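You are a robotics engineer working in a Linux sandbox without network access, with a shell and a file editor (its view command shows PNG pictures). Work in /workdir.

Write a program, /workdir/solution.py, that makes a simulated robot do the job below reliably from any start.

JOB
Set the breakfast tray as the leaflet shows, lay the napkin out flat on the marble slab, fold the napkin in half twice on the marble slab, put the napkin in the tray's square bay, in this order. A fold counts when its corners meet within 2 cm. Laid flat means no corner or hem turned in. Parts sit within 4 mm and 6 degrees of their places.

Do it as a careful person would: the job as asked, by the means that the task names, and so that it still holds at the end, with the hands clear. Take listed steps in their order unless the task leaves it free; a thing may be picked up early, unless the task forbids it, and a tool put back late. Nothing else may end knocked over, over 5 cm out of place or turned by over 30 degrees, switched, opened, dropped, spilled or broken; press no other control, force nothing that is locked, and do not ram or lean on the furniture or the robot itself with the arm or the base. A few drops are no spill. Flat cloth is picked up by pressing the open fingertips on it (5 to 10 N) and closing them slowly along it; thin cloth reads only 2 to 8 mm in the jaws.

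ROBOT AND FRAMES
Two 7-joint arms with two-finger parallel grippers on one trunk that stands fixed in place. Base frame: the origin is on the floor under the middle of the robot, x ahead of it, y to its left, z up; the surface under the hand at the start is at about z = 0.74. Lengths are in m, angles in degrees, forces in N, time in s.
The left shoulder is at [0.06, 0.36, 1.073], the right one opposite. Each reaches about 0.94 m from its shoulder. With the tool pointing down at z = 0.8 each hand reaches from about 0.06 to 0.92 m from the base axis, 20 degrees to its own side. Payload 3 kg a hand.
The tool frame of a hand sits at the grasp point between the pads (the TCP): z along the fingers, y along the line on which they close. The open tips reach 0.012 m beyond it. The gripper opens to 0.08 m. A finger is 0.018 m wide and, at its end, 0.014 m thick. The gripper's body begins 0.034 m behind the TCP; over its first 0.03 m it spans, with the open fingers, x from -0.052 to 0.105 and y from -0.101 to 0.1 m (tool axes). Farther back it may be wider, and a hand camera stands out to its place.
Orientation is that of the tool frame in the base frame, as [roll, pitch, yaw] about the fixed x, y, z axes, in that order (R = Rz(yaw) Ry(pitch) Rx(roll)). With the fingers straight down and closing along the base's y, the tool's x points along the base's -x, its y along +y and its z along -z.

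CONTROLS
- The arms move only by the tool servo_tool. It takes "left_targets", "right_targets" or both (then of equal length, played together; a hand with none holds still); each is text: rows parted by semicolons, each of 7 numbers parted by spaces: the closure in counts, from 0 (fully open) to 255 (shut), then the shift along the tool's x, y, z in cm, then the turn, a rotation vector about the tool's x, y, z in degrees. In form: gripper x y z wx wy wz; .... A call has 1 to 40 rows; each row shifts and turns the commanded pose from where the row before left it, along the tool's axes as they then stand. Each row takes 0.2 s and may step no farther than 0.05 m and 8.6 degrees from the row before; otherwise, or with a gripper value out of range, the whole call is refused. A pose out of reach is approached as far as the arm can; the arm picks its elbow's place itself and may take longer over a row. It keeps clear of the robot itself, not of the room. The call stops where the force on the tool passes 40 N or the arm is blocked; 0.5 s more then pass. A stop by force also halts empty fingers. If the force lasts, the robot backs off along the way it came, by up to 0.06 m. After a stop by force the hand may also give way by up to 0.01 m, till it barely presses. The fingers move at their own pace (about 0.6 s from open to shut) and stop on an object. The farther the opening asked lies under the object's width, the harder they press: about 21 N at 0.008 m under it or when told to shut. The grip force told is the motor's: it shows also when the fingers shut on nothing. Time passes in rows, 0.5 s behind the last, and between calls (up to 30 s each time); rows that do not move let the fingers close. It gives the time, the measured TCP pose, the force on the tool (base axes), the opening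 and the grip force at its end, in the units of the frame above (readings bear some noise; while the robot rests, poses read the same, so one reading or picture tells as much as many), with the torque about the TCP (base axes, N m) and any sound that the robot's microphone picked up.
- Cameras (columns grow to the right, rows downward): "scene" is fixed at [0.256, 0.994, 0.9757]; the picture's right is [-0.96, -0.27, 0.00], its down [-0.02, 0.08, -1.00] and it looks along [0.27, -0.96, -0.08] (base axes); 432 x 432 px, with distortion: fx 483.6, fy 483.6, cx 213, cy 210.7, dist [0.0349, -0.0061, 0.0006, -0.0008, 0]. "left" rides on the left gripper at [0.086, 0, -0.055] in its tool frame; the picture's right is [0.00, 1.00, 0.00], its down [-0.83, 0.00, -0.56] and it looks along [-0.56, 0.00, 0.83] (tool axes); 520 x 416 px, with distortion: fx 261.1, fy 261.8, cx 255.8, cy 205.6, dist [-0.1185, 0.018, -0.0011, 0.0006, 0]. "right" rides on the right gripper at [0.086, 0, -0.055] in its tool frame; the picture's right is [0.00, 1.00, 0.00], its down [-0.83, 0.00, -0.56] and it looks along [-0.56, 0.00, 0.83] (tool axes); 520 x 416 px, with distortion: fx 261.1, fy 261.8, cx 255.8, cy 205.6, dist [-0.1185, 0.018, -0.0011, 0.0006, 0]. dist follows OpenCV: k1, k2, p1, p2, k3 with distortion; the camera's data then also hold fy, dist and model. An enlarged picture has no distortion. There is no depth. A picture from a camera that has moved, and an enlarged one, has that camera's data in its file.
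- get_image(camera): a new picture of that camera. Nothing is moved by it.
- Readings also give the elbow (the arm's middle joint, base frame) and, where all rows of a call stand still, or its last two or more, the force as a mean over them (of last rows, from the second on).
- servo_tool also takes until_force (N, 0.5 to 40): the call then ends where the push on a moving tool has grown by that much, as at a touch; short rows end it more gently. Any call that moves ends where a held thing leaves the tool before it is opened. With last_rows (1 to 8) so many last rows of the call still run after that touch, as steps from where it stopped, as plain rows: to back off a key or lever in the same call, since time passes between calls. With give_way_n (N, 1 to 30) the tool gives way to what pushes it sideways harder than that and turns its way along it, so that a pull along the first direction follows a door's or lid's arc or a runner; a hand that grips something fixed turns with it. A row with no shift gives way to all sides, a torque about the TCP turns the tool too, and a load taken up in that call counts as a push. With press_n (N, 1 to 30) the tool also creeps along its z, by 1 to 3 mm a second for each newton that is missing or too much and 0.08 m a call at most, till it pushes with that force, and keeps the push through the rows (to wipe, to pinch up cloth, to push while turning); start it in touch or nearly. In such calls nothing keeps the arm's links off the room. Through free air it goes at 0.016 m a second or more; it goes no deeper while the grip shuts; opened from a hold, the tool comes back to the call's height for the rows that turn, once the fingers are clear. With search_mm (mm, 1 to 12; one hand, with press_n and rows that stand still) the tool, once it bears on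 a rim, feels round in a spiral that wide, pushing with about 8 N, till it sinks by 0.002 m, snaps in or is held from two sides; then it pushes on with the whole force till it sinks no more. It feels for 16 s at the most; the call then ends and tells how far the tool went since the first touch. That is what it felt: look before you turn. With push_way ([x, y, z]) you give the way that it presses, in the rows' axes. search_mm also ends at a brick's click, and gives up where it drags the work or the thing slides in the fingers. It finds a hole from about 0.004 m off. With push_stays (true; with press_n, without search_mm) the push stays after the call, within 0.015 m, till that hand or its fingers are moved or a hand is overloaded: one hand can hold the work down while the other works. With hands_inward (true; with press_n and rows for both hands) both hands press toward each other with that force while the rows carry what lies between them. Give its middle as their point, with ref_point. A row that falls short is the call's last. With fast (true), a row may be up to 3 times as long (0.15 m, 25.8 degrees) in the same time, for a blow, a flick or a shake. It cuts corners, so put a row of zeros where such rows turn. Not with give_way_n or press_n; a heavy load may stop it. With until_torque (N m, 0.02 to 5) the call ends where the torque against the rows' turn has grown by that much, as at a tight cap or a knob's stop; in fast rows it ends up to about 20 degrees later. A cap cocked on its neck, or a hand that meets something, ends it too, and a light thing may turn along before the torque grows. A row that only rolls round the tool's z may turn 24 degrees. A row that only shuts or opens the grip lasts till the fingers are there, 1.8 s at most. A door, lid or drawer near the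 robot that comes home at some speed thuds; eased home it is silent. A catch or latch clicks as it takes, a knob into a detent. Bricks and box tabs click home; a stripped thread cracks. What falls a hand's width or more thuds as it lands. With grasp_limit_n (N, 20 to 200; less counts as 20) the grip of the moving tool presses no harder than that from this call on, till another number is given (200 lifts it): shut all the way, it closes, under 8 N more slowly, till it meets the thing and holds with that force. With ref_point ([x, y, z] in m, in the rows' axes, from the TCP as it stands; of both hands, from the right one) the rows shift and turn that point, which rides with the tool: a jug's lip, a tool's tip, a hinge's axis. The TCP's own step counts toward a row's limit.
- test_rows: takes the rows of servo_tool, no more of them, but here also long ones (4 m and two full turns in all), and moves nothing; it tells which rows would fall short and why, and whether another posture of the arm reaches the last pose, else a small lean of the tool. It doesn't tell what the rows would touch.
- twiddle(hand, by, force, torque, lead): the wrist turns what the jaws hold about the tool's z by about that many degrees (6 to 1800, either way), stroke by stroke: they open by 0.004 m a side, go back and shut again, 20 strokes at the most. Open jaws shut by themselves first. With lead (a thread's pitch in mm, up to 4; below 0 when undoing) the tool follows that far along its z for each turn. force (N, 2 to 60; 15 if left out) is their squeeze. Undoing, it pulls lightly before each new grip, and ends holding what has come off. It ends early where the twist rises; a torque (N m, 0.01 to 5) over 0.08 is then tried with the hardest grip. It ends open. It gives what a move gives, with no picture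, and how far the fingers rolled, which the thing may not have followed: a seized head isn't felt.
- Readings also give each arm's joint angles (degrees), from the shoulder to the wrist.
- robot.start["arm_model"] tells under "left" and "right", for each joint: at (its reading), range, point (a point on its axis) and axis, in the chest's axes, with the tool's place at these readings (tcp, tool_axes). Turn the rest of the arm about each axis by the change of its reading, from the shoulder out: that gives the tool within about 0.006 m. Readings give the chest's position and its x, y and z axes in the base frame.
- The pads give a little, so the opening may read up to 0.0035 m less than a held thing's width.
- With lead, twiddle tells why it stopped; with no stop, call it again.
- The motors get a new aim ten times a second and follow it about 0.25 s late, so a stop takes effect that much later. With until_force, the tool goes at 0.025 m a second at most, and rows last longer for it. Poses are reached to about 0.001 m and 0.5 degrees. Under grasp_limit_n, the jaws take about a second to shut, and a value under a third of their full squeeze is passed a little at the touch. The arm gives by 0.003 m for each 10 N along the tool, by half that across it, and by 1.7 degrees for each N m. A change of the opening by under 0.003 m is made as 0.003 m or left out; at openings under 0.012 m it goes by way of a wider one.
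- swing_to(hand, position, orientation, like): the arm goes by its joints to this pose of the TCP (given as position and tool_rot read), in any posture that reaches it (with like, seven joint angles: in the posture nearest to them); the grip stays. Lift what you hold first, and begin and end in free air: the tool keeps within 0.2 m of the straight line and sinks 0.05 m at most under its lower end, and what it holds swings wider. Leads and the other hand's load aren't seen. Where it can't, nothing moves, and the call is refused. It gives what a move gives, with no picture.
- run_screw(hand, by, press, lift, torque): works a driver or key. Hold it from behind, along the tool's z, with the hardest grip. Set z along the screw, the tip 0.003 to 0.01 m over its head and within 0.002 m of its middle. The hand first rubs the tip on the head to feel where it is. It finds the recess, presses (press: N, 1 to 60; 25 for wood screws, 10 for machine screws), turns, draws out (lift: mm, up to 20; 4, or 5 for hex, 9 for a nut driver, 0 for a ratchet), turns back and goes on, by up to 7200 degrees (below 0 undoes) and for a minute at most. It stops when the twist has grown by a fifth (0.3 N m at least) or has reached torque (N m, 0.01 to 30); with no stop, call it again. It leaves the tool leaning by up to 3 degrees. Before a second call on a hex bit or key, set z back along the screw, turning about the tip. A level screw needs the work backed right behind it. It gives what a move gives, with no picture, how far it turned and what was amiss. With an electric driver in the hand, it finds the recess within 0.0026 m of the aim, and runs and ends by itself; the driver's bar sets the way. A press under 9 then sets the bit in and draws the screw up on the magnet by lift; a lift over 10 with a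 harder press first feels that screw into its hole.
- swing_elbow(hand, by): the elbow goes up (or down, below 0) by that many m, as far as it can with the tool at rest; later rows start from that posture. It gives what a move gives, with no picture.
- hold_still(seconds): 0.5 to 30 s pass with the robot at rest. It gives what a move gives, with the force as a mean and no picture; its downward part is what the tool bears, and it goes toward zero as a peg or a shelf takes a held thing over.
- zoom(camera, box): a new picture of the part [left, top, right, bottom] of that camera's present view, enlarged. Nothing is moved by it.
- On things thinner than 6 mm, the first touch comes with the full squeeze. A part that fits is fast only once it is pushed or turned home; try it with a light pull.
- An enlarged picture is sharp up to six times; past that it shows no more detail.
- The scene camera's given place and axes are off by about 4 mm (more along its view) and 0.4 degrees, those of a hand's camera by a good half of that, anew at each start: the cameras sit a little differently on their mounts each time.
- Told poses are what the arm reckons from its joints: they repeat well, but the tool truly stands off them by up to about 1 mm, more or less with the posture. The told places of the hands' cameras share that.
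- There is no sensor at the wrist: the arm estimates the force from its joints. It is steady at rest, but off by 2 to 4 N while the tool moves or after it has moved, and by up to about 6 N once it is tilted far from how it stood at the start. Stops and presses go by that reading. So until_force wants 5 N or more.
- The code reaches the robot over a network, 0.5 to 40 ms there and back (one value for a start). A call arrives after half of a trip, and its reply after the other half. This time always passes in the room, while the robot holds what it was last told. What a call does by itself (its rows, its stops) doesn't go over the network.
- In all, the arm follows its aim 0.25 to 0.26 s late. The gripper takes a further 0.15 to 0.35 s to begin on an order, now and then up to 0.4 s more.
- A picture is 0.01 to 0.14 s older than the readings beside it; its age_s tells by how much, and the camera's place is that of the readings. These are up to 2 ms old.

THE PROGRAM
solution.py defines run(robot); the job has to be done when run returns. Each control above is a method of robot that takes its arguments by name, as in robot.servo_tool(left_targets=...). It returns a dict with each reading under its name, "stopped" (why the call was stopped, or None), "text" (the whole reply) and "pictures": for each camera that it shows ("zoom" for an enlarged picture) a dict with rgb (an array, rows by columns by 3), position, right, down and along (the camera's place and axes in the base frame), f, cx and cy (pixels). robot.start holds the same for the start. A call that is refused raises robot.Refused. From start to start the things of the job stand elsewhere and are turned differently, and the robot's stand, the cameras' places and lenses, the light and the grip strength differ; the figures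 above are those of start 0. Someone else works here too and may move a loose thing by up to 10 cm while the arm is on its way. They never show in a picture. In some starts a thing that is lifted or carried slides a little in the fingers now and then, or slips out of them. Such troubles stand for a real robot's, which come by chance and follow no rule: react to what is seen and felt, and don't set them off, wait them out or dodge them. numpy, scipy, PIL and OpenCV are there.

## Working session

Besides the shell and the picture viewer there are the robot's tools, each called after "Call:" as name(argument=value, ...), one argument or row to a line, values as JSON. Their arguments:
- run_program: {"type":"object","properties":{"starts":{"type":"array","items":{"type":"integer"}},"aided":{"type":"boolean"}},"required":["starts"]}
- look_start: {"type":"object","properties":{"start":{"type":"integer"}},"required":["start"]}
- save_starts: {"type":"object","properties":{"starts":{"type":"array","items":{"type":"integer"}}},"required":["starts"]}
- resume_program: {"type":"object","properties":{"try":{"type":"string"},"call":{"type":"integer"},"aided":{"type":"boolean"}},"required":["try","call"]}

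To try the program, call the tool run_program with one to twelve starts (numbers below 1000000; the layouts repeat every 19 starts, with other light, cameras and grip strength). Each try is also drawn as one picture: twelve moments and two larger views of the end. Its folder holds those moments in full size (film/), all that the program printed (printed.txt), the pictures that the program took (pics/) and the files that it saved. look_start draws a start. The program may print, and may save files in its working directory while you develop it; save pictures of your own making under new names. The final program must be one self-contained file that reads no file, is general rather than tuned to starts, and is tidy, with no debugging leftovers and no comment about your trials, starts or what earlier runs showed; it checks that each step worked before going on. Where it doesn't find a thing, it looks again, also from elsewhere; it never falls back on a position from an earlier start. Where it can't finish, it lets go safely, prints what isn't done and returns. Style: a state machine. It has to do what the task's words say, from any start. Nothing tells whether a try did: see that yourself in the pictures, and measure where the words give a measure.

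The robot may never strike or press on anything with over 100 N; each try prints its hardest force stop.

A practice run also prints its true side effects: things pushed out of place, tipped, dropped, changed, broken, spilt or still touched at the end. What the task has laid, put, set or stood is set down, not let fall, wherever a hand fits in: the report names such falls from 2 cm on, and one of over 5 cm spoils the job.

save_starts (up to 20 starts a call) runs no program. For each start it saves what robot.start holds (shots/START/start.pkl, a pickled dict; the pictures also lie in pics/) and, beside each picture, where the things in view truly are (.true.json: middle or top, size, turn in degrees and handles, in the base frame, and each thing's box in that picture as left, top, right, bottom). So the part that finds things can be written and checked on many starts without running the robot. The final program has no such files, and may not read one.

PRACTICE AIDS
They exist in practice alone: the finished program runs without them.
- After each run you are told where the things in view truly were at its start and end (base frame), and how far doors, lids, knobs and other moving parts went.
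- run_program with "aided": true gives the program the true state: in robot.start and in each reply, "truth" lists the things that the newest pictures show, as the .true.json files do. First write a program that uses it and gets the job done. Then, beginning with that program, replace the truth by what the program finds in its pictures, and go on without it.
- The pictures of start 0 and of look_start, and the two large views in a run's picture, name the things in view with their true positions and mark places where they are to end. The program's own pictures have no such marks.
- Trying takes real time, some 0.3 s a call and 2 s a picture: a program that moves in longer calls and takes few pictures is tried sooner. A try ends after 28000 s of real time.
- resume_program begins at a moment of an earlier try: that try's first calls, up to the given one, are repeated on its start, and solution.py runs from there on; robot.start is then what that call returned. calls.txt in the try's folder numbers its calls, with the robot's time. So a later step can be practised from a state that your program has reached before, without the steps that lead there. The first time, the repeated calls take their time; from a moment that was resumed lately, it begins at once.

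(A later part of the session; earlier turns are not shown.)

```bash
cd /workdir && wc -l src/*.py && ls dev && ls runs | tail -20 && cat src/90_job.py
```

```text
   384 src/10_base.py
    69 src/20_calib.py
    95 src/25_outlines.py
   188 src/30_parts.py
   207 src/40_room.py
   368 src/50_tray.py
   124 src/55_fallen.py
   148 src/60_cloth.py
   640 src/70_napkin.py
   265 src/90_job.py
  2488 total
base0.py
bases.txt
build.py
cal010.pkl
clib.py
devlog.py
ed.py
endlook.py
foldset.py
h.py
h_cloth.py
ik.py
lib.py
lint.py
mkh.py
mont.py
notray.py
rep.py
see.py
sm.py
stowv.py
summ.py
t_cal.py
t_close.py
t_conf.py
t_corner.py
t_down.py
t_edge.py
t_fc.py
t_flank.py
t_flat0.py
t_flat1.py
t_fv.py
t_grips.py
t_heap.py
t_heap2.py
t_hover.py
t_inhand.py
t_layouts.py
t_leaf0.py
t_leaf1.py
t_manifold.py
t_manifold2.py
t_out.py
t_parts0.py
t_parts1.py
t_parts2.py
t_prof.py
t_sheet.py
t_stance.py
t_tips.py
t_tray0.py
t_tray1.py
t_tray2.py
v.py
vec.py
x_all.py
x_dress.py
x_edge.py
x_fold.py
x_fold1.py
x_fold2.py
x_hand.py
x_hem.py
x_iron.py
x_job.py
x_job2.py
x_pinch.py
x_post.py
x_spread.py
x_two.py
x_util.py
053_start194
053_start195
053_start196
053_start197
053_start198
053_start200
053_start201
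053_start205
054_start190
054_start191
054_start192
054_start193
054_start194
054_start199
054_start200
054_start202
054_start203
054_start205
054_start207
054_start208
# ---------------------------------------------------------------- the job

class State(enum.Enum):
    LOOK_ROUND = "finding the slab, the tray and the leaflet"
    CALIBRATE = "calibrating the hand cameras"
    FIND_PARTS = "finding the parts"
    SET_PART = "seating a part"
    RIGHT_PART = "standing a fallen part up"
    FREE_PART = "putting a held part aside"
    CHECK_TRAY = "checking the tray"
    READ_NAPKIN = "looking at the napkin"
    SPREAD = "laying the napkin flat"
    SMOOTH = "smoothing the napkin's corners"
    HANG_OUT = "hanging the napkin out from a hem"
    MIDDLE = "sliding the napkin onto the slab"
    OFFER = "sliding the napkin to the table's edge"
    FOLD = "folding the napkin"
    STOW = "putting the napkin in the bay"
    CENTRE = "centring the napkin in the bay"
    FREE_NAPKIN = "letting go of the napkin"
    LAST_CHECK = "checking the finished tray"
    DONE = "done"


class Job:
    """The state machine. The step of each state gives the next state, or raises Trouble."""

    OUTLOOKS = ((0.56, -0.1), (0.5, -0.22), (0.62, 0.0))
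    CALIBRATION_VIEWS = (((-0.05, 0.4, 20, 8), (-0.05, 0.3, 100, 25), (-0.08, 0.36, 170, 10), (-0.02, 0.27, 60, 15)),
                         ((0.04, 0.3, 0, 15), (-0.12, 0.28, 140, 15), (0.0, 0.34, -30, 20)))

    def __init__(self, robot):
        self.cell = Cell(robot)
        self.arms, self.room = self.cell.arms, self.cell.room
        self.setter, self.napkin = TraySetter(self.cell), NapkinHandler(self.cell)
        self.righter = Righter(self.setter)
        self.visits, self.tries = collections.Counter(), collections.Counter()
        self.outlook, self.stowed = [], False
        # For each state: its step, the state that follows a trouble, and how often it may be entered.
        self.states = {
            State.LOOK_ROUND: (self.look_round, State.LOOK_ROUND, len(self.OUTLOOKS)),
            State.CALIBRATE: (self.calibrate_cameras, State.CALIBRATE, 2),
            State.FIND_PARTS: (self.find_parts, State.FIND_PARTS, 16),
            State.SET_PART: (self.set_part, State.FREE_PART, 30),
            State.RIGHT_PART: (self.right_part, State.FREE_PART, 16),
            State.FREE_PART: (self.free_part, State.FREE_PART, 14),
            State.CHECK_TRAY: (self.check_tray, State.CHECK_TRAY, 18),
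            State.READ_NAPKIN: (self.read_napkin, State.FREE_NAPKIN, 120),
            State.SPREAD: (self.spread, State.FREE_NAPKIN, 24),
            State.SMOOTH: (self.smooth, State.FREE_NAPKIN, 24),
            State.HANG_OUT: (self.hang_out, State.FREE_NAPKIN, 12),
            State.MIDDLE: (self.slide_to_middle, State.FREE_NAPKIN, 12),
            State.OFFER: (self.offer, State.FREE_NAPKIN, 30),
            State.FOLD: (self.fold, State.FREE_NAPKIN, 12),
            State.STOW: (self.stow, State.FREE_NAPKIN, 6),
            State.CENTRE: (self.centre, State.FREE_NAPKIN, 5),
            State.FREE_NAPKIN: (self.free_napkin, State.FREE_NAPKIN, 16),
            State.LAST_CHECK: (self.last_check, State.LAST_CHECK, 3),
        }

    def run(self):
        state = State.LOOK_ROUND
        while state is not State.DONE:
            step, after_trouble, most = self.states[state]
            self.visits[state] += 1
            if NO_TRAY and self.arms.reading["clock"] > 900: return print("Gave up: time")  #dev
            if self.visits[state] > most:
                return self.give_up(state)
            print("==", state.name, self.arms.reading["clock"])  #dev
            try:
                before = state  #dev
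                state = step()
                watch(self, before)  #dev
            except (Trouble, self.arms.robot.Refused) as trouble:
                print(f"Trouble while {state.value}: {trouble}.")
                state = after_trouble
        print("The tray is set, and the napkin lies folded in its bay.")

    def give_up(self, state):
        """Sets down what is held, takes the hands clear and says what is not done."""
        for free in (self.setter.free_hands, self.napkin.free_hands, self.clear_hands) if self.room.relief else ():
            with contextlib.suppress(Trouble, self.arms.robot.Refused):
                free()
        undone = [f"seat the {name}" for name in ORDER if name not in self.setter.seated]
        if not self.stowed:
            undone += ["lay the napkin flat and fold it once", "fold it a second time", "put it in the bay"][self.napkin.folds or 0:]
        print(f"Gave up {state.value}. Not done: {', '.join(undone) or 'the last check'}.")

    def clear_hands(self):
        for hand in HANDS:
            self.cell.park(hand)

    # the room

    def look_round(self):
        arms, room = self.arms, self.room
        arms.move_both({hand: [at_height(arms.aim[hand], 1.08), Cell.parking(hand)] for hand in HANDS})
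        arms.move("right", viewpoint(self.OUTLOOKS[self.visits[State.LOOK_ROUND] - 1], 0.5, 0, 16), settle=2)
        views = self.outlook
        views.append(arms.look("right"))
        room.slab, slab_score = fit_outline(views, slab_edges(), np.array([0.57, 0.0, 0.0]), 0.2, 6)
        room.tray, tray_score = fit_outline(views, tray_edges(0.015), np.append(room.on_slab(0, -0.35), 0), 0.12, 30)
        arms.move("right", viewpoint(room.on_slab(0.02, 0), 0.45, 10, 30), settle=2)
        views.append(arms.look("right"))
        room.leaflet, leaflet_score = fit_outline(views, leaflet_edges(), np.append(room.on_slab(0.16, 0), 0), 0.14, 15)
        print("slab", room.slab, slab_score, room.tray, tray_score, room.leaflet, leaflet_score)  #dev
        _SC["S"] = room.slab  #dev
        if slab_score < 0.15 or min(tray_score, leaflet_score) < 0.28:
            raise Trouble("they do not all show")
        room.chart()
        return State.CALIBRATE

    def calibrate_camera(self, hand):
        """Finds how that camera sits on its mount, and its colour cast. Gives the views that were taken for it."""
        grid, views = to_world(self.room.slab * [1, 1, 0], make_grid((-0.2, -0.22), (0.12, 0.22), 0.001)), []
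        for spots in self.CALIBRATION_VIEWS:
            views += self.cell.views(hand, *[(x, 0, far, -SIDE[hand] * yaw, slant) for x, far, yaw, slant in spots])
            correction = calibrate(views, grid) if views else None
            if correction is not None:
                self.arms.correction[hand], self.arms.white[hand] = correction, marble_tint(views, grid[::4, ::4])
                print("calib", hand, len(views), correction, self.arms.white[hand])  #dev
                return views
        raise Trouble(f"the {hand} camera's views of the slab do not agree")

    def calibrate_cameras(self):
        room, views = self.room, self.outlook
        above = self.calibrate_camera("right")[0]
        for view in views:
            view.correct(self.arms.correction["right"])
        room.slab = fit_outline(views, slab_edges(), room.slab, 0.012, 1)[0]
        room.tray = fit_outline(views, tray_edges(0.008), room.tray, 0.012, 2)[0]
        room.leaflet = fit_outline(views, leaflet_edges(), room.leaflet, 0.012, 2)[0]
        sheet = find_sheet(above, self.napkin.ground(), 0)
        if sheet:
            room.napkin = sheet.points
        room.chart()
        self.calibrate_camera("left")
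        return State.FIND_PARTS

    # the tray

    def find_parts(self):
        self.setter.survey()
        if NO_TRAY: sweep(self); self.setter.check_tray = lambda: 0; return self.turn_to_napkin()  #dev
        return State.SET_PART

    def next_part(self):
        return next((name for name in ORDER if name not in self.setter.seated), None)

    def set_part(self):
        name = self.next_part()
        if name is None:
            return State.CHECK_TRAY
        if name in self.room.parts and self.room.parts[name][1][2] < 0.8:
            return State.RIGHT_PART
        print(name)  #dev
        self.setter.set_part(name)
        return State.SET_PART

    def right_part(self):
        self.righter.right(self.next_part())
        return State.SET_PART

    def free_part(self):
        self.setter.free_hands()
        return State.CHECK_TRAY

    def check_tray(self):
        self.setter.check_tray()
        return self.turn_to_napkin() if len(self.setter.seated) == len(ORDER) else State.FIND_PARTS

    # the napkin

    def turn_to_napkin(self):
        self.room.napkin = np.zeros((0, 2))
        self.room.chart()
        return State.READ_NAPKIN

    def read_napkin(self):
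        """Sees how the napkin lies, which tells whether the last step worked and what comes next."""
        napkin = self.napkin
        napkin.survey()
        if napkin.follows_end():
            if not napkin.overhangs():
                return State.OFFER
            return {None: State.HANG_OUT, 0: State.FOLD, 1: State.FOLD, 2: State.STOW}[napkin.folds]
        if napkin.folds == 2 and norm(napkin.off_bay()) < 0.08:
            if not napkin.in_bay() and self.visits[State.CENTRE] < 3:
                return State.CENTRE
            return State.LAST_CHECK if napkin.in_bay() and napkin.corners_meet(0.008) else State.SPREAD
        if self.tries[State.MIDDLE] > 2:
            return State.SPREAD
        if napkin.reaches_edge() and napkin.sheet.fill > 0.8:
            return State.MIDDLE
        if not (napkin.folds and napkin.has_size(napkin.folds) and napkin.corners_meet()):
            napkin.folds = None
            if not (self.tries[State.SMOOTH] and napkin.lies_flat()):
                if napkin.has_size(0) and self.tries[State.SMOOTH] < 2:
                    return State.SMOOTH
                return State.OFFER if not self.tries[State.HANG_OUT] and napkin.find_hem() else State.SPREAD
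            if not napkin.on_slab() and not self.tries[State.MIDDLE]:
                return State.MIDDLE
            napkin.folds = 0
        napkin.note_near_end()
        return State.OFFER

    def spread(self):
        """Spreads the napkin with both hands. One that lies folded, or will not open, is shaken out with one."""
        for state in (State.SMOOTH, State.MIDDLE, State.HANG_OUT):
            self.tries[state] = 0
        sheet = self.napkin.sheet
        folded = sheet.fill > 0.86 and sheet.size.min() < 0.19
        self.napkin.spread(one_handed=folded or (self.visits[State.SPREAD] % 4 == 0 and sheet.fill < 0.8))
        return State.READ_NAPKIN

    def smooth(self):
        self.tries[State.SMOOTH] += 1
        self.napkin.smooth_corners(again=self.tries[State.SMOOTH] > 1)
        return State.READ_NAPKIN

    def hang_out(self):
        self.tries[State.SMOOTH] = self.tries[State.MIDDLE] = 0
        self.tries[State.HANG_OUT] += 1
        self.napkin.hang_out()
        return State.READ_NAPKIN

    def slide_to_middle(self):
        self.tries[State.MIDDLE] += 1
        self.napkin.slide_to_middle()
        return State.READ_NAPKIN

    def offer(self):
        self.napkin.offer()
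        return State.READ_NAPKIN

    def fold(self):
        self.tries[State.MIDDLE] = 0
        self.napkin.fold()
        return State.READ_NAPKIN

    def stow(self):
        self.setter.find_tray()
        self.room.chart()
        self.napkin.stow()
        return State.READ_NAPKIN

    def centre(self):
        self.napkin.centre_in_bay()
        return State.READ_NAPKIN

    def free_napkin(self):
        self.napkin.free_hands()
        return State.READ_NAPKIN

    def last_check(self):
        self.stowed = True
        self.setter.check_tray()
        if len(self.setter.seated) < len(ORDER):
            return State.FIND_PARTS
        self.clear_hands()
        return State.DONE


def run(robot):
    Job(robot).run()
```

```bash
cd /workdir && cat src/50_tray.py src/55_fallen.py
```

```text
# ---------------------------------------------------------------- setting the tray

ORDER = ("egg cup", "egg", "honey pot", "beaker", "butter pot", "salt shaker", "pepper shaker")
GRIP_HEIGHT = {"egg cup": 0.04, "egg": 0.032, "honey pot": 0.039, "beaker": 0.052, "butter pot": 0.029,
               "salt shaker": 0.044, "pepper shaker": 0.044}
CUP_FLOOR = 0.028
ON_REST = 0.005
FOUND = 0.2
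Plan = collections.namedtuple("Plan", "hand take opening put target")


class TraySetter:
    """Finds the parts, hands them across the slab where need be and seats them in the tray."""

    SURVEYS = (("left", (-0.08, 0.32, 0.36, 0, 26), (0.16, 0.33, 0.36, 0, 30), (0.0, 0.33, 0.38, 65, 28)),
               ("left", (0.2, 0.33, 0.26, 25, 35), (0.0, 0.33, 0.28, -70, 30), (-0.14, 0.3, 0.26, -110, 30),
                (-0.04, 0.05, 0.36, -30, 28)),
               ("right", (-0.04, 0.0, 0.38, 20, 28), (0.0, -0.3, 0.34, 0, 28), (0.08, -0.2, 0.3, 50, 30)))

    def __init__(self, cell):
        self.cell, self.arms, self.room = cell, cell.arms, cell.room
        self.seated = []
        self.doubted = set()
        self.held = None

    def seat_of(self, name):
        if name == "egg":
            return self.seat_of("egg cup") + UP * CUP_FLOOR
        return lift(to_world(self.room.tray, WELLS[name][:2]), TRAY_FLOOR)

    # looking

    def places(self, name):
        """The places at which the part may stand."""
        room = self.room
        spots = to_world(room.slab, make_grid((-0.22, -0.48), (0.38, 0.5), 0.003)).reshape(-1, 2)
        spots = spots[~room.under_leaflet(spots)]
        for other, (foot, _) in room.parts.items():
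            if other != name and {name, other} != {"egg", "egg rest"}:
                spots = spots[norm(spots - foot[:2]) > SHAPES[other].radius + SHAPES[name].radius - 0.008]
        on_tray = np.all(np.abs(to_frame(room.tray, spots)) < TRAY / 2, -1)
        feet = lift(spots, np.where(on_tray, TRAY_FLOOR, TABLE))
        if name == "egg" and "egg rest" in room.parts:
            feet[norm(spots - room.parts["egg rest"][0][:2]) < 0.01, 2] = TABLE + ON_REST
        return feet

    def survey(self):
        """Finds every part that is not yet seated, looking on from elsewhere while one is missing or in doubt.

        Those that have not shown upright by then are looked for lying down.
        """
        room, views = self.room, []
        wanted = [name for name in SHAPES if name not in self.seated]
        for hand, *spots in self.SURVEYS:
            room.chart()
            views += self.cell.views(hand, *spots)
            for name in wanted:
                room.parts.pop(name, None)
            found = {name: SHAPES[name].find(views, self.places(name)) for name in wanted}
            scores = {}
            while found:
                name = max(found, key=lambda n: found[n].score)
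                foot, _, scores[name] = found.pop(name)
                print("  survey", name, foot, round(scores[name], 2))  #dev
                if scores[name] > (0.13 if name == "egg rest" else FOUND):
                    room.parts[name] = (foot, UP)
                    found.update({other: SHAPES[other].find(views, self.places(other)) for other in found
                                  if norm(found[other].foot - foot) < SHAPES[other].radius + SHAPES[name].radius})
            doubtful = [name for name in ORDER if name in wanted and (name not in room.parts or name in self.doubted)]
            if not doubtful:
                return
        n = next(COUNT); [keep(f"sv{n}_{i}", view) for i, view in enumerate(views)]  #dev
        for name in doubtful:
            foot, axis, score = FALLEN[name].find(views, self.places(name))
            print("  fallen", n, name, foot, axis, round(score, 2))  #dev
            if score > max(scores[name], 0.15):
                room.parts[name] = (foot, axis)
        self.doubted.clear()

    def fit_tray(self, views, shift, turn, held=()):
        """Finds the tray anew, and takes the seated parts along with it."""
        room = self.room
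        bodies = [SHAPES[name].body(*room.parts[name]) for name in self.seated] if shift < 0.01 else []
        edges = tray_edges(0.003 if shift < 0.01 else 0.008, self.seated)
        views = [view.behind([*bodies, *held]) for view in views]
        frame, score = fit_outline(views, edges, room.tray, shift, turn, 0.0002)
        showing = outline_score(views, edges, frame[None], 0.0015)[1][0]
        print("  tray", frame, round(score, 2), round(showing, 2))  #dev
        if score < 0.45 * showing or not views:
            raise Trouble("the tray is not where it was")
        room.tray = room.tray + (frame - room.tray) * showing ** 2
        for name in self.seated:
            room.parts[name] = (self.seat_of(name), UP)

    def find_tray(self):
        """Finds the tray from above, and from aside where that does not show it."""
        views = []
        x, y = to_frame(self.room.slab, self.room.tray[:2])
        for way in ((0.36, 0, 15), (0.4, -40, 25)):
            self.room.chart()
            views += self.cell.views("right", (x + 0.04, y, *way))
            with contextlib.suppress(Trouble):
                return self.fit_tray(views, 0.11, 15)
        raise Trouble("the tray is nowhere to be seen")

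    def check_tray(self):
        """Looks the tray over and keeps as seated only those parts that stand in their seats."""
        self.find_tray()
        self.room.chart()
        x, y = to_frame(self.room.slab, to_world(self.room.tray, (0.1, 0)))
        doubtful = list(self.seated)
        for way in ((0.24, 0, 28), (0.24, 70, 20), (0.24, -50, 25)):
            for view in self.cell.views("right", (x, y, *way)) if doubtful else ():
                self.fit_tray([view], 0.006, 1)
                doubtful = [name for name in doubtful if not self.confirm(name, view, 0.52)]
        if "egg" in self.seated and "egg" not in doubtful:
            doubtful = [name for name in doubtful if name != "egg cup"]
        self.seated = [name for name in self.seated if name not in doubtful]

    @staticmethod
    def in_hand(name, view, grip):
        """The foot and axis of the held part in the tool frame: as they were, unless the view shows it slid."""
        shape, tool, best = SHAPES[name], view.tool, np.zeros(3)

        def fit(trials, reach):
            pivots = Rotation.from_rotvec(np.outer(trials[:, 2], [0, 1, 0]), degrees=True)
            feet, ups = pivots.apply(grip[0]) + trials[:, [0, 2, 1]] * [1, 0, 1], pivots.apply(grip[1])
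            return shape.score([view], tool[:3] + feet @ axes(tool).T, ups @ axes(tool).T, reach, False), feet, ups

        unmoved = fit(frames_around(best, (0.001, 0.002, 0), (0.0005, 0.0005, 1)), 0.0006)[0].max()
        for step in (0.003, 0.0015, 0.0006):
            steps = step * np.array([1, 1, 1500])
            trials = frames_around(best, 3 * steps, steps)
            scores, feet, ups = fit(trials, step)
            pick = np.argmax(scores - 8 * norm(trials[:, :2]) - 0.003 * np.abs(trials[:, 2]))
            best = trials[pick]
        print("  in hand", name, best * [1000, 1000, 1], round(scores[pick], 2), round(unmoved, 2))  #dev
        return (feet[pick], ups[pick]) if scores[pick] > unmoved + 0.12 else grip

    # planning

    def stances(self, hand, name, foot, pitch, opening, lean=0):
        """The poses in which the hand can hold the part at that place, with their worth, the best first.

        With a lean along its closing line, the hand also stands off that way, to get into a corner.
        """
        skin, found = hand_points(opening), []
        for yaw in range(-210, 211, 15):
            aside = np.sign(lean) * unit(yaw + 90)
            centre = foot[:2] + aside * (opening / 2 - SHAPES[name].radius - 0.004)
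            p = pose(centre, foot[2] + GRIP_HEIGHT[name], yaw, pitch, abs(lean) * aside)
            strain = arm_strain(hand, p)
            clearance = self.room.clearance(p, skin) if wrist_allows(hand, p) and strain < 1 else 0
            if clearance:
                twist = abs(yaw - bearing(p[:2] - SHOULDER[hand]) + 20 * SIDE[hand])
                found.append((np.log(clearance / 0.022) - twist / 300 - (abs(pitch) + 2 * abs(lean)) / 40 - 1.2 * strain, p))
        return sorted(found, key=lambda item: -item[0])

    def plan(self, hand, name, targets, least=-9.0, cramped=False):
        """How the hand can take the part and set it down at one of the targets, or None."""
        foot, width = self.room.parts[name][0], 2 * SHAPES[name].radius
        self.room.chart(without=[name, "egg cup", "egg rest"] if name == "egg" else [name])
        opening, options = OPEN if cramped else width + 0.018, []
        for pitch in (0, 12, 24, 36, -12, -24):
            takes = [stance for lean in ((-15, -7, 7, 15) if cramped else (0,))
                     for stance in self.stances(hand, name, foot, pitch, opening, lean)[:3]]
            for rank, target in enumerate(targets if takes else ()):
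                for put_worth, put in self.stances(hand, name, target, pitch, width + 0.01)[:3]:
                    options += [(worth + put_worth - 0.1 * rank - abs(put[3] - take[3]) / 600,
                                 Plan(hand, take, opening, put, target)) for worth, take in takes]
        options = sorted((option for option in options if option[0] > least), key=lambda option: -option[0])
        if options:
            self.cell.park(OTHER[hand])
        for worth, plan in options[:16]:
            path = [shifted(plan.take, dz=0.1), plan.take, shifted(plan.take, dz=0.05), shifted(plan.put, dz=0.05), plan.put]
            if self.arms.reaches({hand: path}):
                print("  plan", hand, name, round(worth, 2), plan.take, plan.put, cramped)  #dev
                return plan
        return None

    def relay_spots(self, name, start):
        """Free places that both hands reach, those nearest to the part's way from there first."""
        room = self.room
        room.chart(without=[name])
        spots = to_world(room.slab, make_grid((-0.17, -0.18), (0.12, 0.34), 0.02)).reshape(-1, 2)
        free = ndimage.distance_transform_edt(room.relief[0.003] <= TABLE + 0.001)[room.cells(spots)] * room.CELL
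        spread = np.array([norm(spots - SHOULDER[hand]) for hand in HANDS])
        cost = 12 * np.maximum(0.075 - free, 0) + 6 * np.maximum(np.abs(spread - 0.54) - 0.14, 0).sum(0)
        cost += 0.5 * (norm(spots - start[:2]) + norm(spots - room.tray[:2]))
        chosen = []
        for i in np.argsort(cost):
            if free[i] > SHAPES[name].radius + 0.015 and all(norm(spots[i] - c[:2]) > 0.05 for c in chosen):
                chosen.append(lift(spots[i], TABLE))
        return chosen[:4]

    # handling

    def holds(self, hand, name):
        return -0.013 < self.arms.opening(hand) - 2 * SHAPES[name].radius < 0.004

    def take(self, name, plan):
        """Grips the part where a close look shows it. Gives its foot and axis in the tool frame."""
        arms, shape, hand, take = self.arms, SHAPES[name], plan.hand, plan.take
        foot = self.room.parts[name][0]
        self.room.chart()
        arms.set_opening(hand, plan.opening)
        hover = at_height(take, foot[2] + shape.height + 0.04)
        if not self.cell.travel(hand, hover):
            raise Trouble(f"the {hand} hand has no way to the {name}")
        view = arms.look(hand)
        keep(f"hover{next(COUNT)}_{name}", view)  #dev
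        seen, score = shape.find_close(view, foot)
        print("  hover", name, seen, (seen - foot) * 1000, round(score, 2))  #dev
        if score < 0.52:
            self.doubted.add(name)
            raise Trouble(f"the {name} is not where it was")
        take = shifted(take, *(seen - foot))
        if arms.move(hand, at_height(take, hover[2]), take, step=0.006, settle=1, until_force=8):
            raise Trouble(f"the fingers met something on their way down to the {name}")
        arms.home_in(hand, take)
        view = arms.look(hand)
        keep(f"down{next(COUNT)}_{name}", view)  #dev
        score = shape.score([view], shape.refine([view], seen)[None], UP, 0.0012, coloured=False)[0]
        print("  down", name, (shape.refine([view], seen) - seen) * 1000, round(score, 2))  #dev
        if score < 0.35:
            raise Trouble(f"the {name} is not between the fingers")
        return self.close_on(hand, name, seen, UP)

    @staticmethod
    def grip_at(p, foot, axis):
        """The foot and axis of a part in the frame of a tool that has closed on it at this pose."""
        return (foot - p[:3]) @ axes(p) * [1, 0, 1], axis @ axes(p)

    def close_on(self, hand, name, foot, axis):
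        arms = self.arms
        arms.grip([hand], 2 * SHAPES[name].radius - 0.014, grasp_limit_n=20 if name == "egg" else 200)
        print("  grip", arms.opening(hand), arms.reading[hand + "_gripper_force"])  #dev
        if not self.holds(hand, name):
            raise Trouble(f"the fingers did not close on the {name}")
        del self.room.parts[name]
        self.held = hand, name, self.grip_at(arms.measured(hand), foot, axis)
        return self.held[2]

    def carry(self, hand, name, grip, goal):
        """Carries the part low over the table, so that it could not fall far."""
        shape, (foot, axis) = SHAPES[name], grip
        skin = np.concatenate([hand_points(2 * shape.radius), shape.body(foot, axis), [foot]])
        self.room.chart()
        if not self.cell.travel(hand, goal, skin, TABLE + GRIP_HEIGHT[name] + 0.011):
            raise Trouble(f"the {hand} hand has no way on with the {name}")
        if not self.holds(hand, name):
            raise Trouble(f"the {name} slipped out")

    @staticmethod
    def upright_at(put, grip, target):
        """The pose, near the planned one, that has the held part upright on the target."""
        foot, axis = grip
        p = pose(put, 0, put[3], np.degrees(np.arctan2(axis[0], -axis[2])))
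        return shifted(p, *(target - p[:3] - axes(p) @ foot))

    def let_go(self, hand, name):
        arms = self.arms
        arms.grip([hand], 2 * SHAPES[name].radius + 0.01)
        self.held = None
        rise = SHAPES[name].height - GRIP_HEIGHT[name] + 0.04
        arms.move(hand, shifted(arms.aim[hand], dz=rise), step=0.015, settle=2)

    def lower(self, hand, goal):
        """Sets the held part down. Tells how far above the goal it came to rest."""
        arms = self.arms
        near = shifted(goal, dz=min(0.013, arms.aim[hand][2] - goal[2]))
        if not arms.move(hand, near, step=0.005, until_force=6):
            arms.move(hand, shifted(goal, dz=-0.002), step=0.002, until_force=5)
        print("  lower", (arms.measured(hand) - goal) * [1000, 1000, 1000, 1, 1, 1], arms.force(hand), arms.reading["stopped"])  #dev
        return arms.measured(hand)[2] - goal[2]

    def put_on_table(self, hand, name, grip, put, target):
        self.carry(hand, name, grip, self.upright_at(put, grip, target + 0.012 * UP))
        view = self.arms.look(hand)
        keep(f"held{next(COUNT)}_{name}", view)  #dev
        grip = self.in_hand(name, view, grip)
        self.lower(hand, self.upright_at(put, grip, target))
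        self.let_go(hand, name)
        self.room.parts[name] = (target, UP)

    def put_in_seat(self, name, grip, put, offsets):
        """Lines the part up over its seat by eye and lowers it in. False where it stays on the rim."""
        arms, hand = self.arms, "right"
        above = UP * (0.026 if name == "egg" else 0.018)
        self.carry(hand, name, grip, self.upright_at(put, grip, self.seat_of(name) + above))
        for offset in offsets:
            view = arms.look(hand)
            keep(f"seat{next(COUNT)}_{name}", view)  #dev
            if not self.holds(hand, name):
                raise Trouble(f"the {name} slipped out")
            self.in_hand(name, view, grip)  #dev
            self.fit_tray([view], 0.006, 1, [view.tool[:3] + SHAPES[name].body(*grip) @ axes(view.tool).T])
            goal = self.upright_at(put, grip, self.seat_of(name) + lift(offset, 0))
            arms.home_in(hand, shifted(goal, *above), 0.0003)
            if self.lower(hand, goal) < 0.0045 and self.holds(hand, name):
                self.let_go(hand, name)
                return True
            arms.move(hand, shifted(goal, *above), step=0.01, settle=2)
        return False

    def put_aside(self):
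        """Stands what a hand still holds on a free place nearby."""
        hand, name, grip = self.held
        now = self.arms.aim[hand]
        pitch = np.degrees(np.arctan2(grip[1][0], -grip[1][2]))
        spots = self.relay_spots(name, now)
        if hand == "right":
            spots.insert(0, lift(to_world(self.room.tray, BAY), TRAY_FLOOR))
        self.room.chart()
        for spot in sorted(spots, key=lambda s: norm(s - now[:3])):
            for _, put in self.stances(hand, name, spot, pitch, OPEN)[:4]:
                if self.arms.reaches({hand: [shifted(put, dz=0.05), put]}):
                    self.put_on_table(hand, name, grip, put, spot)
                    return
        raise Trouble(f"there is no place to put the {name} aside")

    def free_hands(self):
        if self.held and self.holds(*self.held[:2]):
            self.put_aside()
        self.held = None

    def confirm(self, name, view, least=0.62):
        """Whether the view shows the part upright in its seat."""
        seat = self.seat_of(name)
        others = [SHAPES[other].body(*self.room.parts[other]) for other in self.seated
                  if norm(self.seat_of(other)[:2] - view.position[:2]) < norm(seat[:2] - view.position[:2]) - 0.02]
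        foot, score = SHAPES[name].find_close(view.behind(others, seat[2] + (0.019 if name == "egg" else 0.011)), seat)
        print("  confirm", name, (foot - seat) * 1000, round(score, 2))  #dev
        return norm(foot - seat) < 0.005 and score > least

    def seat(self, name, plan, offsets):
        if not self.put_in_seat(name, self.take(name, plan), plan.put, offsets):
            return False
        self.room.parts[name] = (self.seat_of(name), UP)
        view = self.arms.look("right")
        keep(f"done{next(COUNT)}_{name}", view)  #dev
        if not self.confirm(name, view):
            raise Trouble(f"the {name} is not seated")
        self.seated.append(name)
        return True

    def set_part(self, name):
        """Brings the part to its seat. One that stays on the rim is stood aside and gripped afresh."""
        if name not in self.room.parts:
            raise Trouble(f"the {name} is nowhere to be seen")
        plan = self.plan("right", name, [self.seat_of(name)], least=-2.5)
        foot = self.room.parts[name][0]
        if not plan:
            spots = self.relay_spots(name, foot)
            hand = "left" if to_frame(self.room.slab, foot)[1] > 0.05 else "right"
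            relay = (self.plan(hand, name, spots, least=-3.2) or self.plan(hand, name, spots, cramped=True)
                     or self.plan(hand, name, spots))
            if relay:
                self.put_on_table(hand, name, self.take(name, relay), relay.put, relay.target)
        for offsets in (np.zeros((1, 2)), np.vstack([(0, 0), 0.0017 * unit(np.array([0, 180, 60, 240, 120, 300]))])):
            plan = plan or self.plan("right", name, [self.seat_of(name)])
            if not plan:
                raise Trouble(f"no hand can get at the {name}")
            if self.seat(name, plan, offsets):
                return
            self.put_aside()
            plan = None
        raise Trouble(f"the {name} does not go into its seat")
# ---------------------------------------------------------------- standing up what has fallen over

FLANK_GRIP = {"egg cup": 0.039, "egg": 0.026, "honey pot": 0.035, "beaker": 0.05, "butter pot": 0.022,
              "salt shaker": 0.042, "pepper shaker": 0.042}


class Righter:
    """Stands a fallen part up: the hand takes it leaning one way and sets it down leaning the other.

    Where there is no room or reach for that, the part is first laid down at a better place.
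    """

    def __init__(self, setter):
        self.setter, self.cell, self.arms, self.room = setter, setter.cell, setter.arms, setter.room

    def hands_for(self, place):
        return sorted(HANDS, key=lambda hand: abs(norm(place[:2] - SHOULDER[hand]) - 0.45))

    def inspect(self, name):
        """Finds how the part lies from close views of its flank and of both ends."""
        foot, axis = self.room.parts[name]
        middle, views = foot + axis * SHAPES[name].height / 2, []
        hand = self.hands_for(middle)[0]
        easy = bearing(middle[:2] - SHOULDER[hand]) - 45 * SIDE[hand]
        self.room.chart()
        for yaw in sorted(easy + wrap(bearing(axis) + np.arange(0, 360, 90) - easy)):
            view = self.cell.view(hand, middle, 0.22, yaw, 35)
            views += [view] if view else []
        n = next(COUNT); [keep(f"ly{n}_{name}_{i}", view) for i, view in enumerate(views)]  #dev
        foot, axis, score = FALLEN[name].find_near(views, foot, axis)
        truth(self.arms.robot, name)  #dev
        if score < 0.4:
            raise Trouble(f"the {name} does not lie where it seemed to")
        self.room.parts[name] = (foot, axis)

    def worth(self, hand, p, skin):
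        """How much room and ease the hand has at this pose, or None where it has none."""
        strain = arm_strain(hand, p)
        clearance = self.room.clearance(p, skin) if wrist_allows(hand, p) and strain < 1 else 0
        return np.log(clearance / 0.022) / 2 - 1.2 * strain if clearance else None

    def ranked(self, hand, poses, opening):
        skin = hand_points(opening)
        rated = [(self.worth(hand, p, skin), p) for p in poses]
        return [p for _, p in sorted((item for item in rated if item[0] is not None), key=lambda item: -item[0])]

    @staticmethod
    def flank_pose(name, foot, axis, yaw, pitch):
        p = pose(foot, 0, yaw, pitch)
        p[:3] = foot + axis * FLANK_GRIP[name] - 0.005 * axes(p)[:, 2]
        return p

    def free_spots(self, hand, name):
        """Places on the bare table within easy reach of the hand, those with the most room first."""
        room = self.room
        spots = to_world(room.slab, make_grid((-0.17, -0.18), (0.2, 0.4), 0.04)).reshape(-1, 2)
        free = ndimage.distance_transform_edt(room.relief[0.003] <= TABLE + 0.001)[room.cells(spots)] * room.CELL
        cost = 3 * np.maximum(0.11 - free, 0) + np.abs(norm(spots - SHOULDER[hand]) - 0.52)
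        return [lift(spots[i], TABLE) for i in np.argsort(cost) if free[i] > SHAPES[name].radius + 0.02][:8]

    def plans(self, hand, name, foot, axis, upright):
        """The pairs of poses with which the hand can take the part and put it down, upright or lying well."""
        room, opening = self.room, 2 * SHAPES[name].radius + 0.014
        room.chart(without=[name, "napkin"])
        stances = ((0, 55), (0, 50), (0, 45), (180, -25), (180, -20)) if upright else itertools.product((0, 180), (0, 20, -20, 40))
        takes = self.ranked(hand, [self.flank_pose(name, foot, axis, bearing(axis) + turn + lap, pitch)
                                   for turn, pitch in stances for lap in (0, -360, 360)], opening)
        room.chart(without=[name])
        spots = self.free_spots(hand, name)
        for take in takes:
            grip = self.setter.grip_at(take, foot, axis)
            if upright:
                puts = [self.setter.upright_at(pose(spot, 0, yaw), grip, spot) for spot in spots for yaw in range(-210, 211, 30)]
            else:
                puts = self.ranked_lies(hand, name, grip, spots)
            for put in self.ranked(hand, puts, opening)[:4]:
                yield take, put

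    def ranked_lies(self, hand, name, grip, spots):
        """The poses that lay the held part level where the hand will have room to lean over its top."""
        skin, radius, poses = hand_points(2 * SHAPES[name].radius + 0.014), SHAPES[name].radius, []
        for spot, turn in itertools.product(spots, (150, 120, 90)):
            heading = bearing(spot[:2] - SHOULDER[hand]) - SIDE[hand] * turn
            axis = lift(unit(heading), 0)
            foot = spot + UP * radius - axis * FLANK_GRIP[name]
            if self.worth(hand, self.flank_pose(name, foot, axis, heading, 45), skin) is not None:
                back = grip[1][0] > 0
                p = pose(spot, 0, heading + 180 * back * SIDE[hand], np.degrees(np.arctan(grip[1][2] / grip[1][0])))
                poses.append(shifted(p, *(foot - p[:3] - axes(p) @ grip[0])))
        return poses

    def plan(self, name):
        foot, axis = self.room.parts[name]
        for upright, hand in itertools.product((True, False), self.hands_for(foot)):
            for take, put in list(itertools.islice(self.plans(hand, name, foot, axis, upright), 16)):
                self.cell.park(OTHER[hand])
                path = [shifted(take, dz=0.1), take, shifted(take, dz=0.06), shifted(put, dz=0.06), put]
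                if self.arms.reaches({hand: path}):
                    print("  righting", hand, upright, take, put)  #dev
                    return hand, take, put, upright
        raise Trouble(f"no hand can get at the fallen {name}")

    def right(self, name):
        """Stands the part up, or lays it where that can be done."""
        arms, setter = self.arms, self.setter
        self.inspect(name)
        hand, take, put, upright = self.plan(name)
        self.room.chart()
        arms.set_opening(hand, 2 * SHAPES[name].radius + 0.014)
        if not self.cell.travel(hand, shifted(take, dz=SHAPES[name].radius + 0.03)):
            raise Trouble(f"the {hand} hand has no way to the {name}")
        if arms.move(hand, take, step=0.006, settle=1, until_force=8) and arms.aim[hand][2] > take[2] + 0.005:
            raise Trouble(f"the fingers met something on their way down to the {name}")
        keep(f"flank{next(COUNT)}_{name}", arms.look(hand))  #dev
        grip = setter.close_on(hand, name, *self.room.parts[name])
        foot, axis = put[:3] + axes(put) @ grip[0], axes(put) @ grip[1]
        if upright:
            setter.put_on_table(hand, name, grip, put, lift(foot, TABLE))
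        else:
            setter.carry(hand, name, grip, shifted(put, dz=0.012))
            setter.lower(hand, put)
            setter.let_go(hand, name)
            self.room.parts[name] = (foot, axis)
        truth(arms.robot, name)  #dev
```

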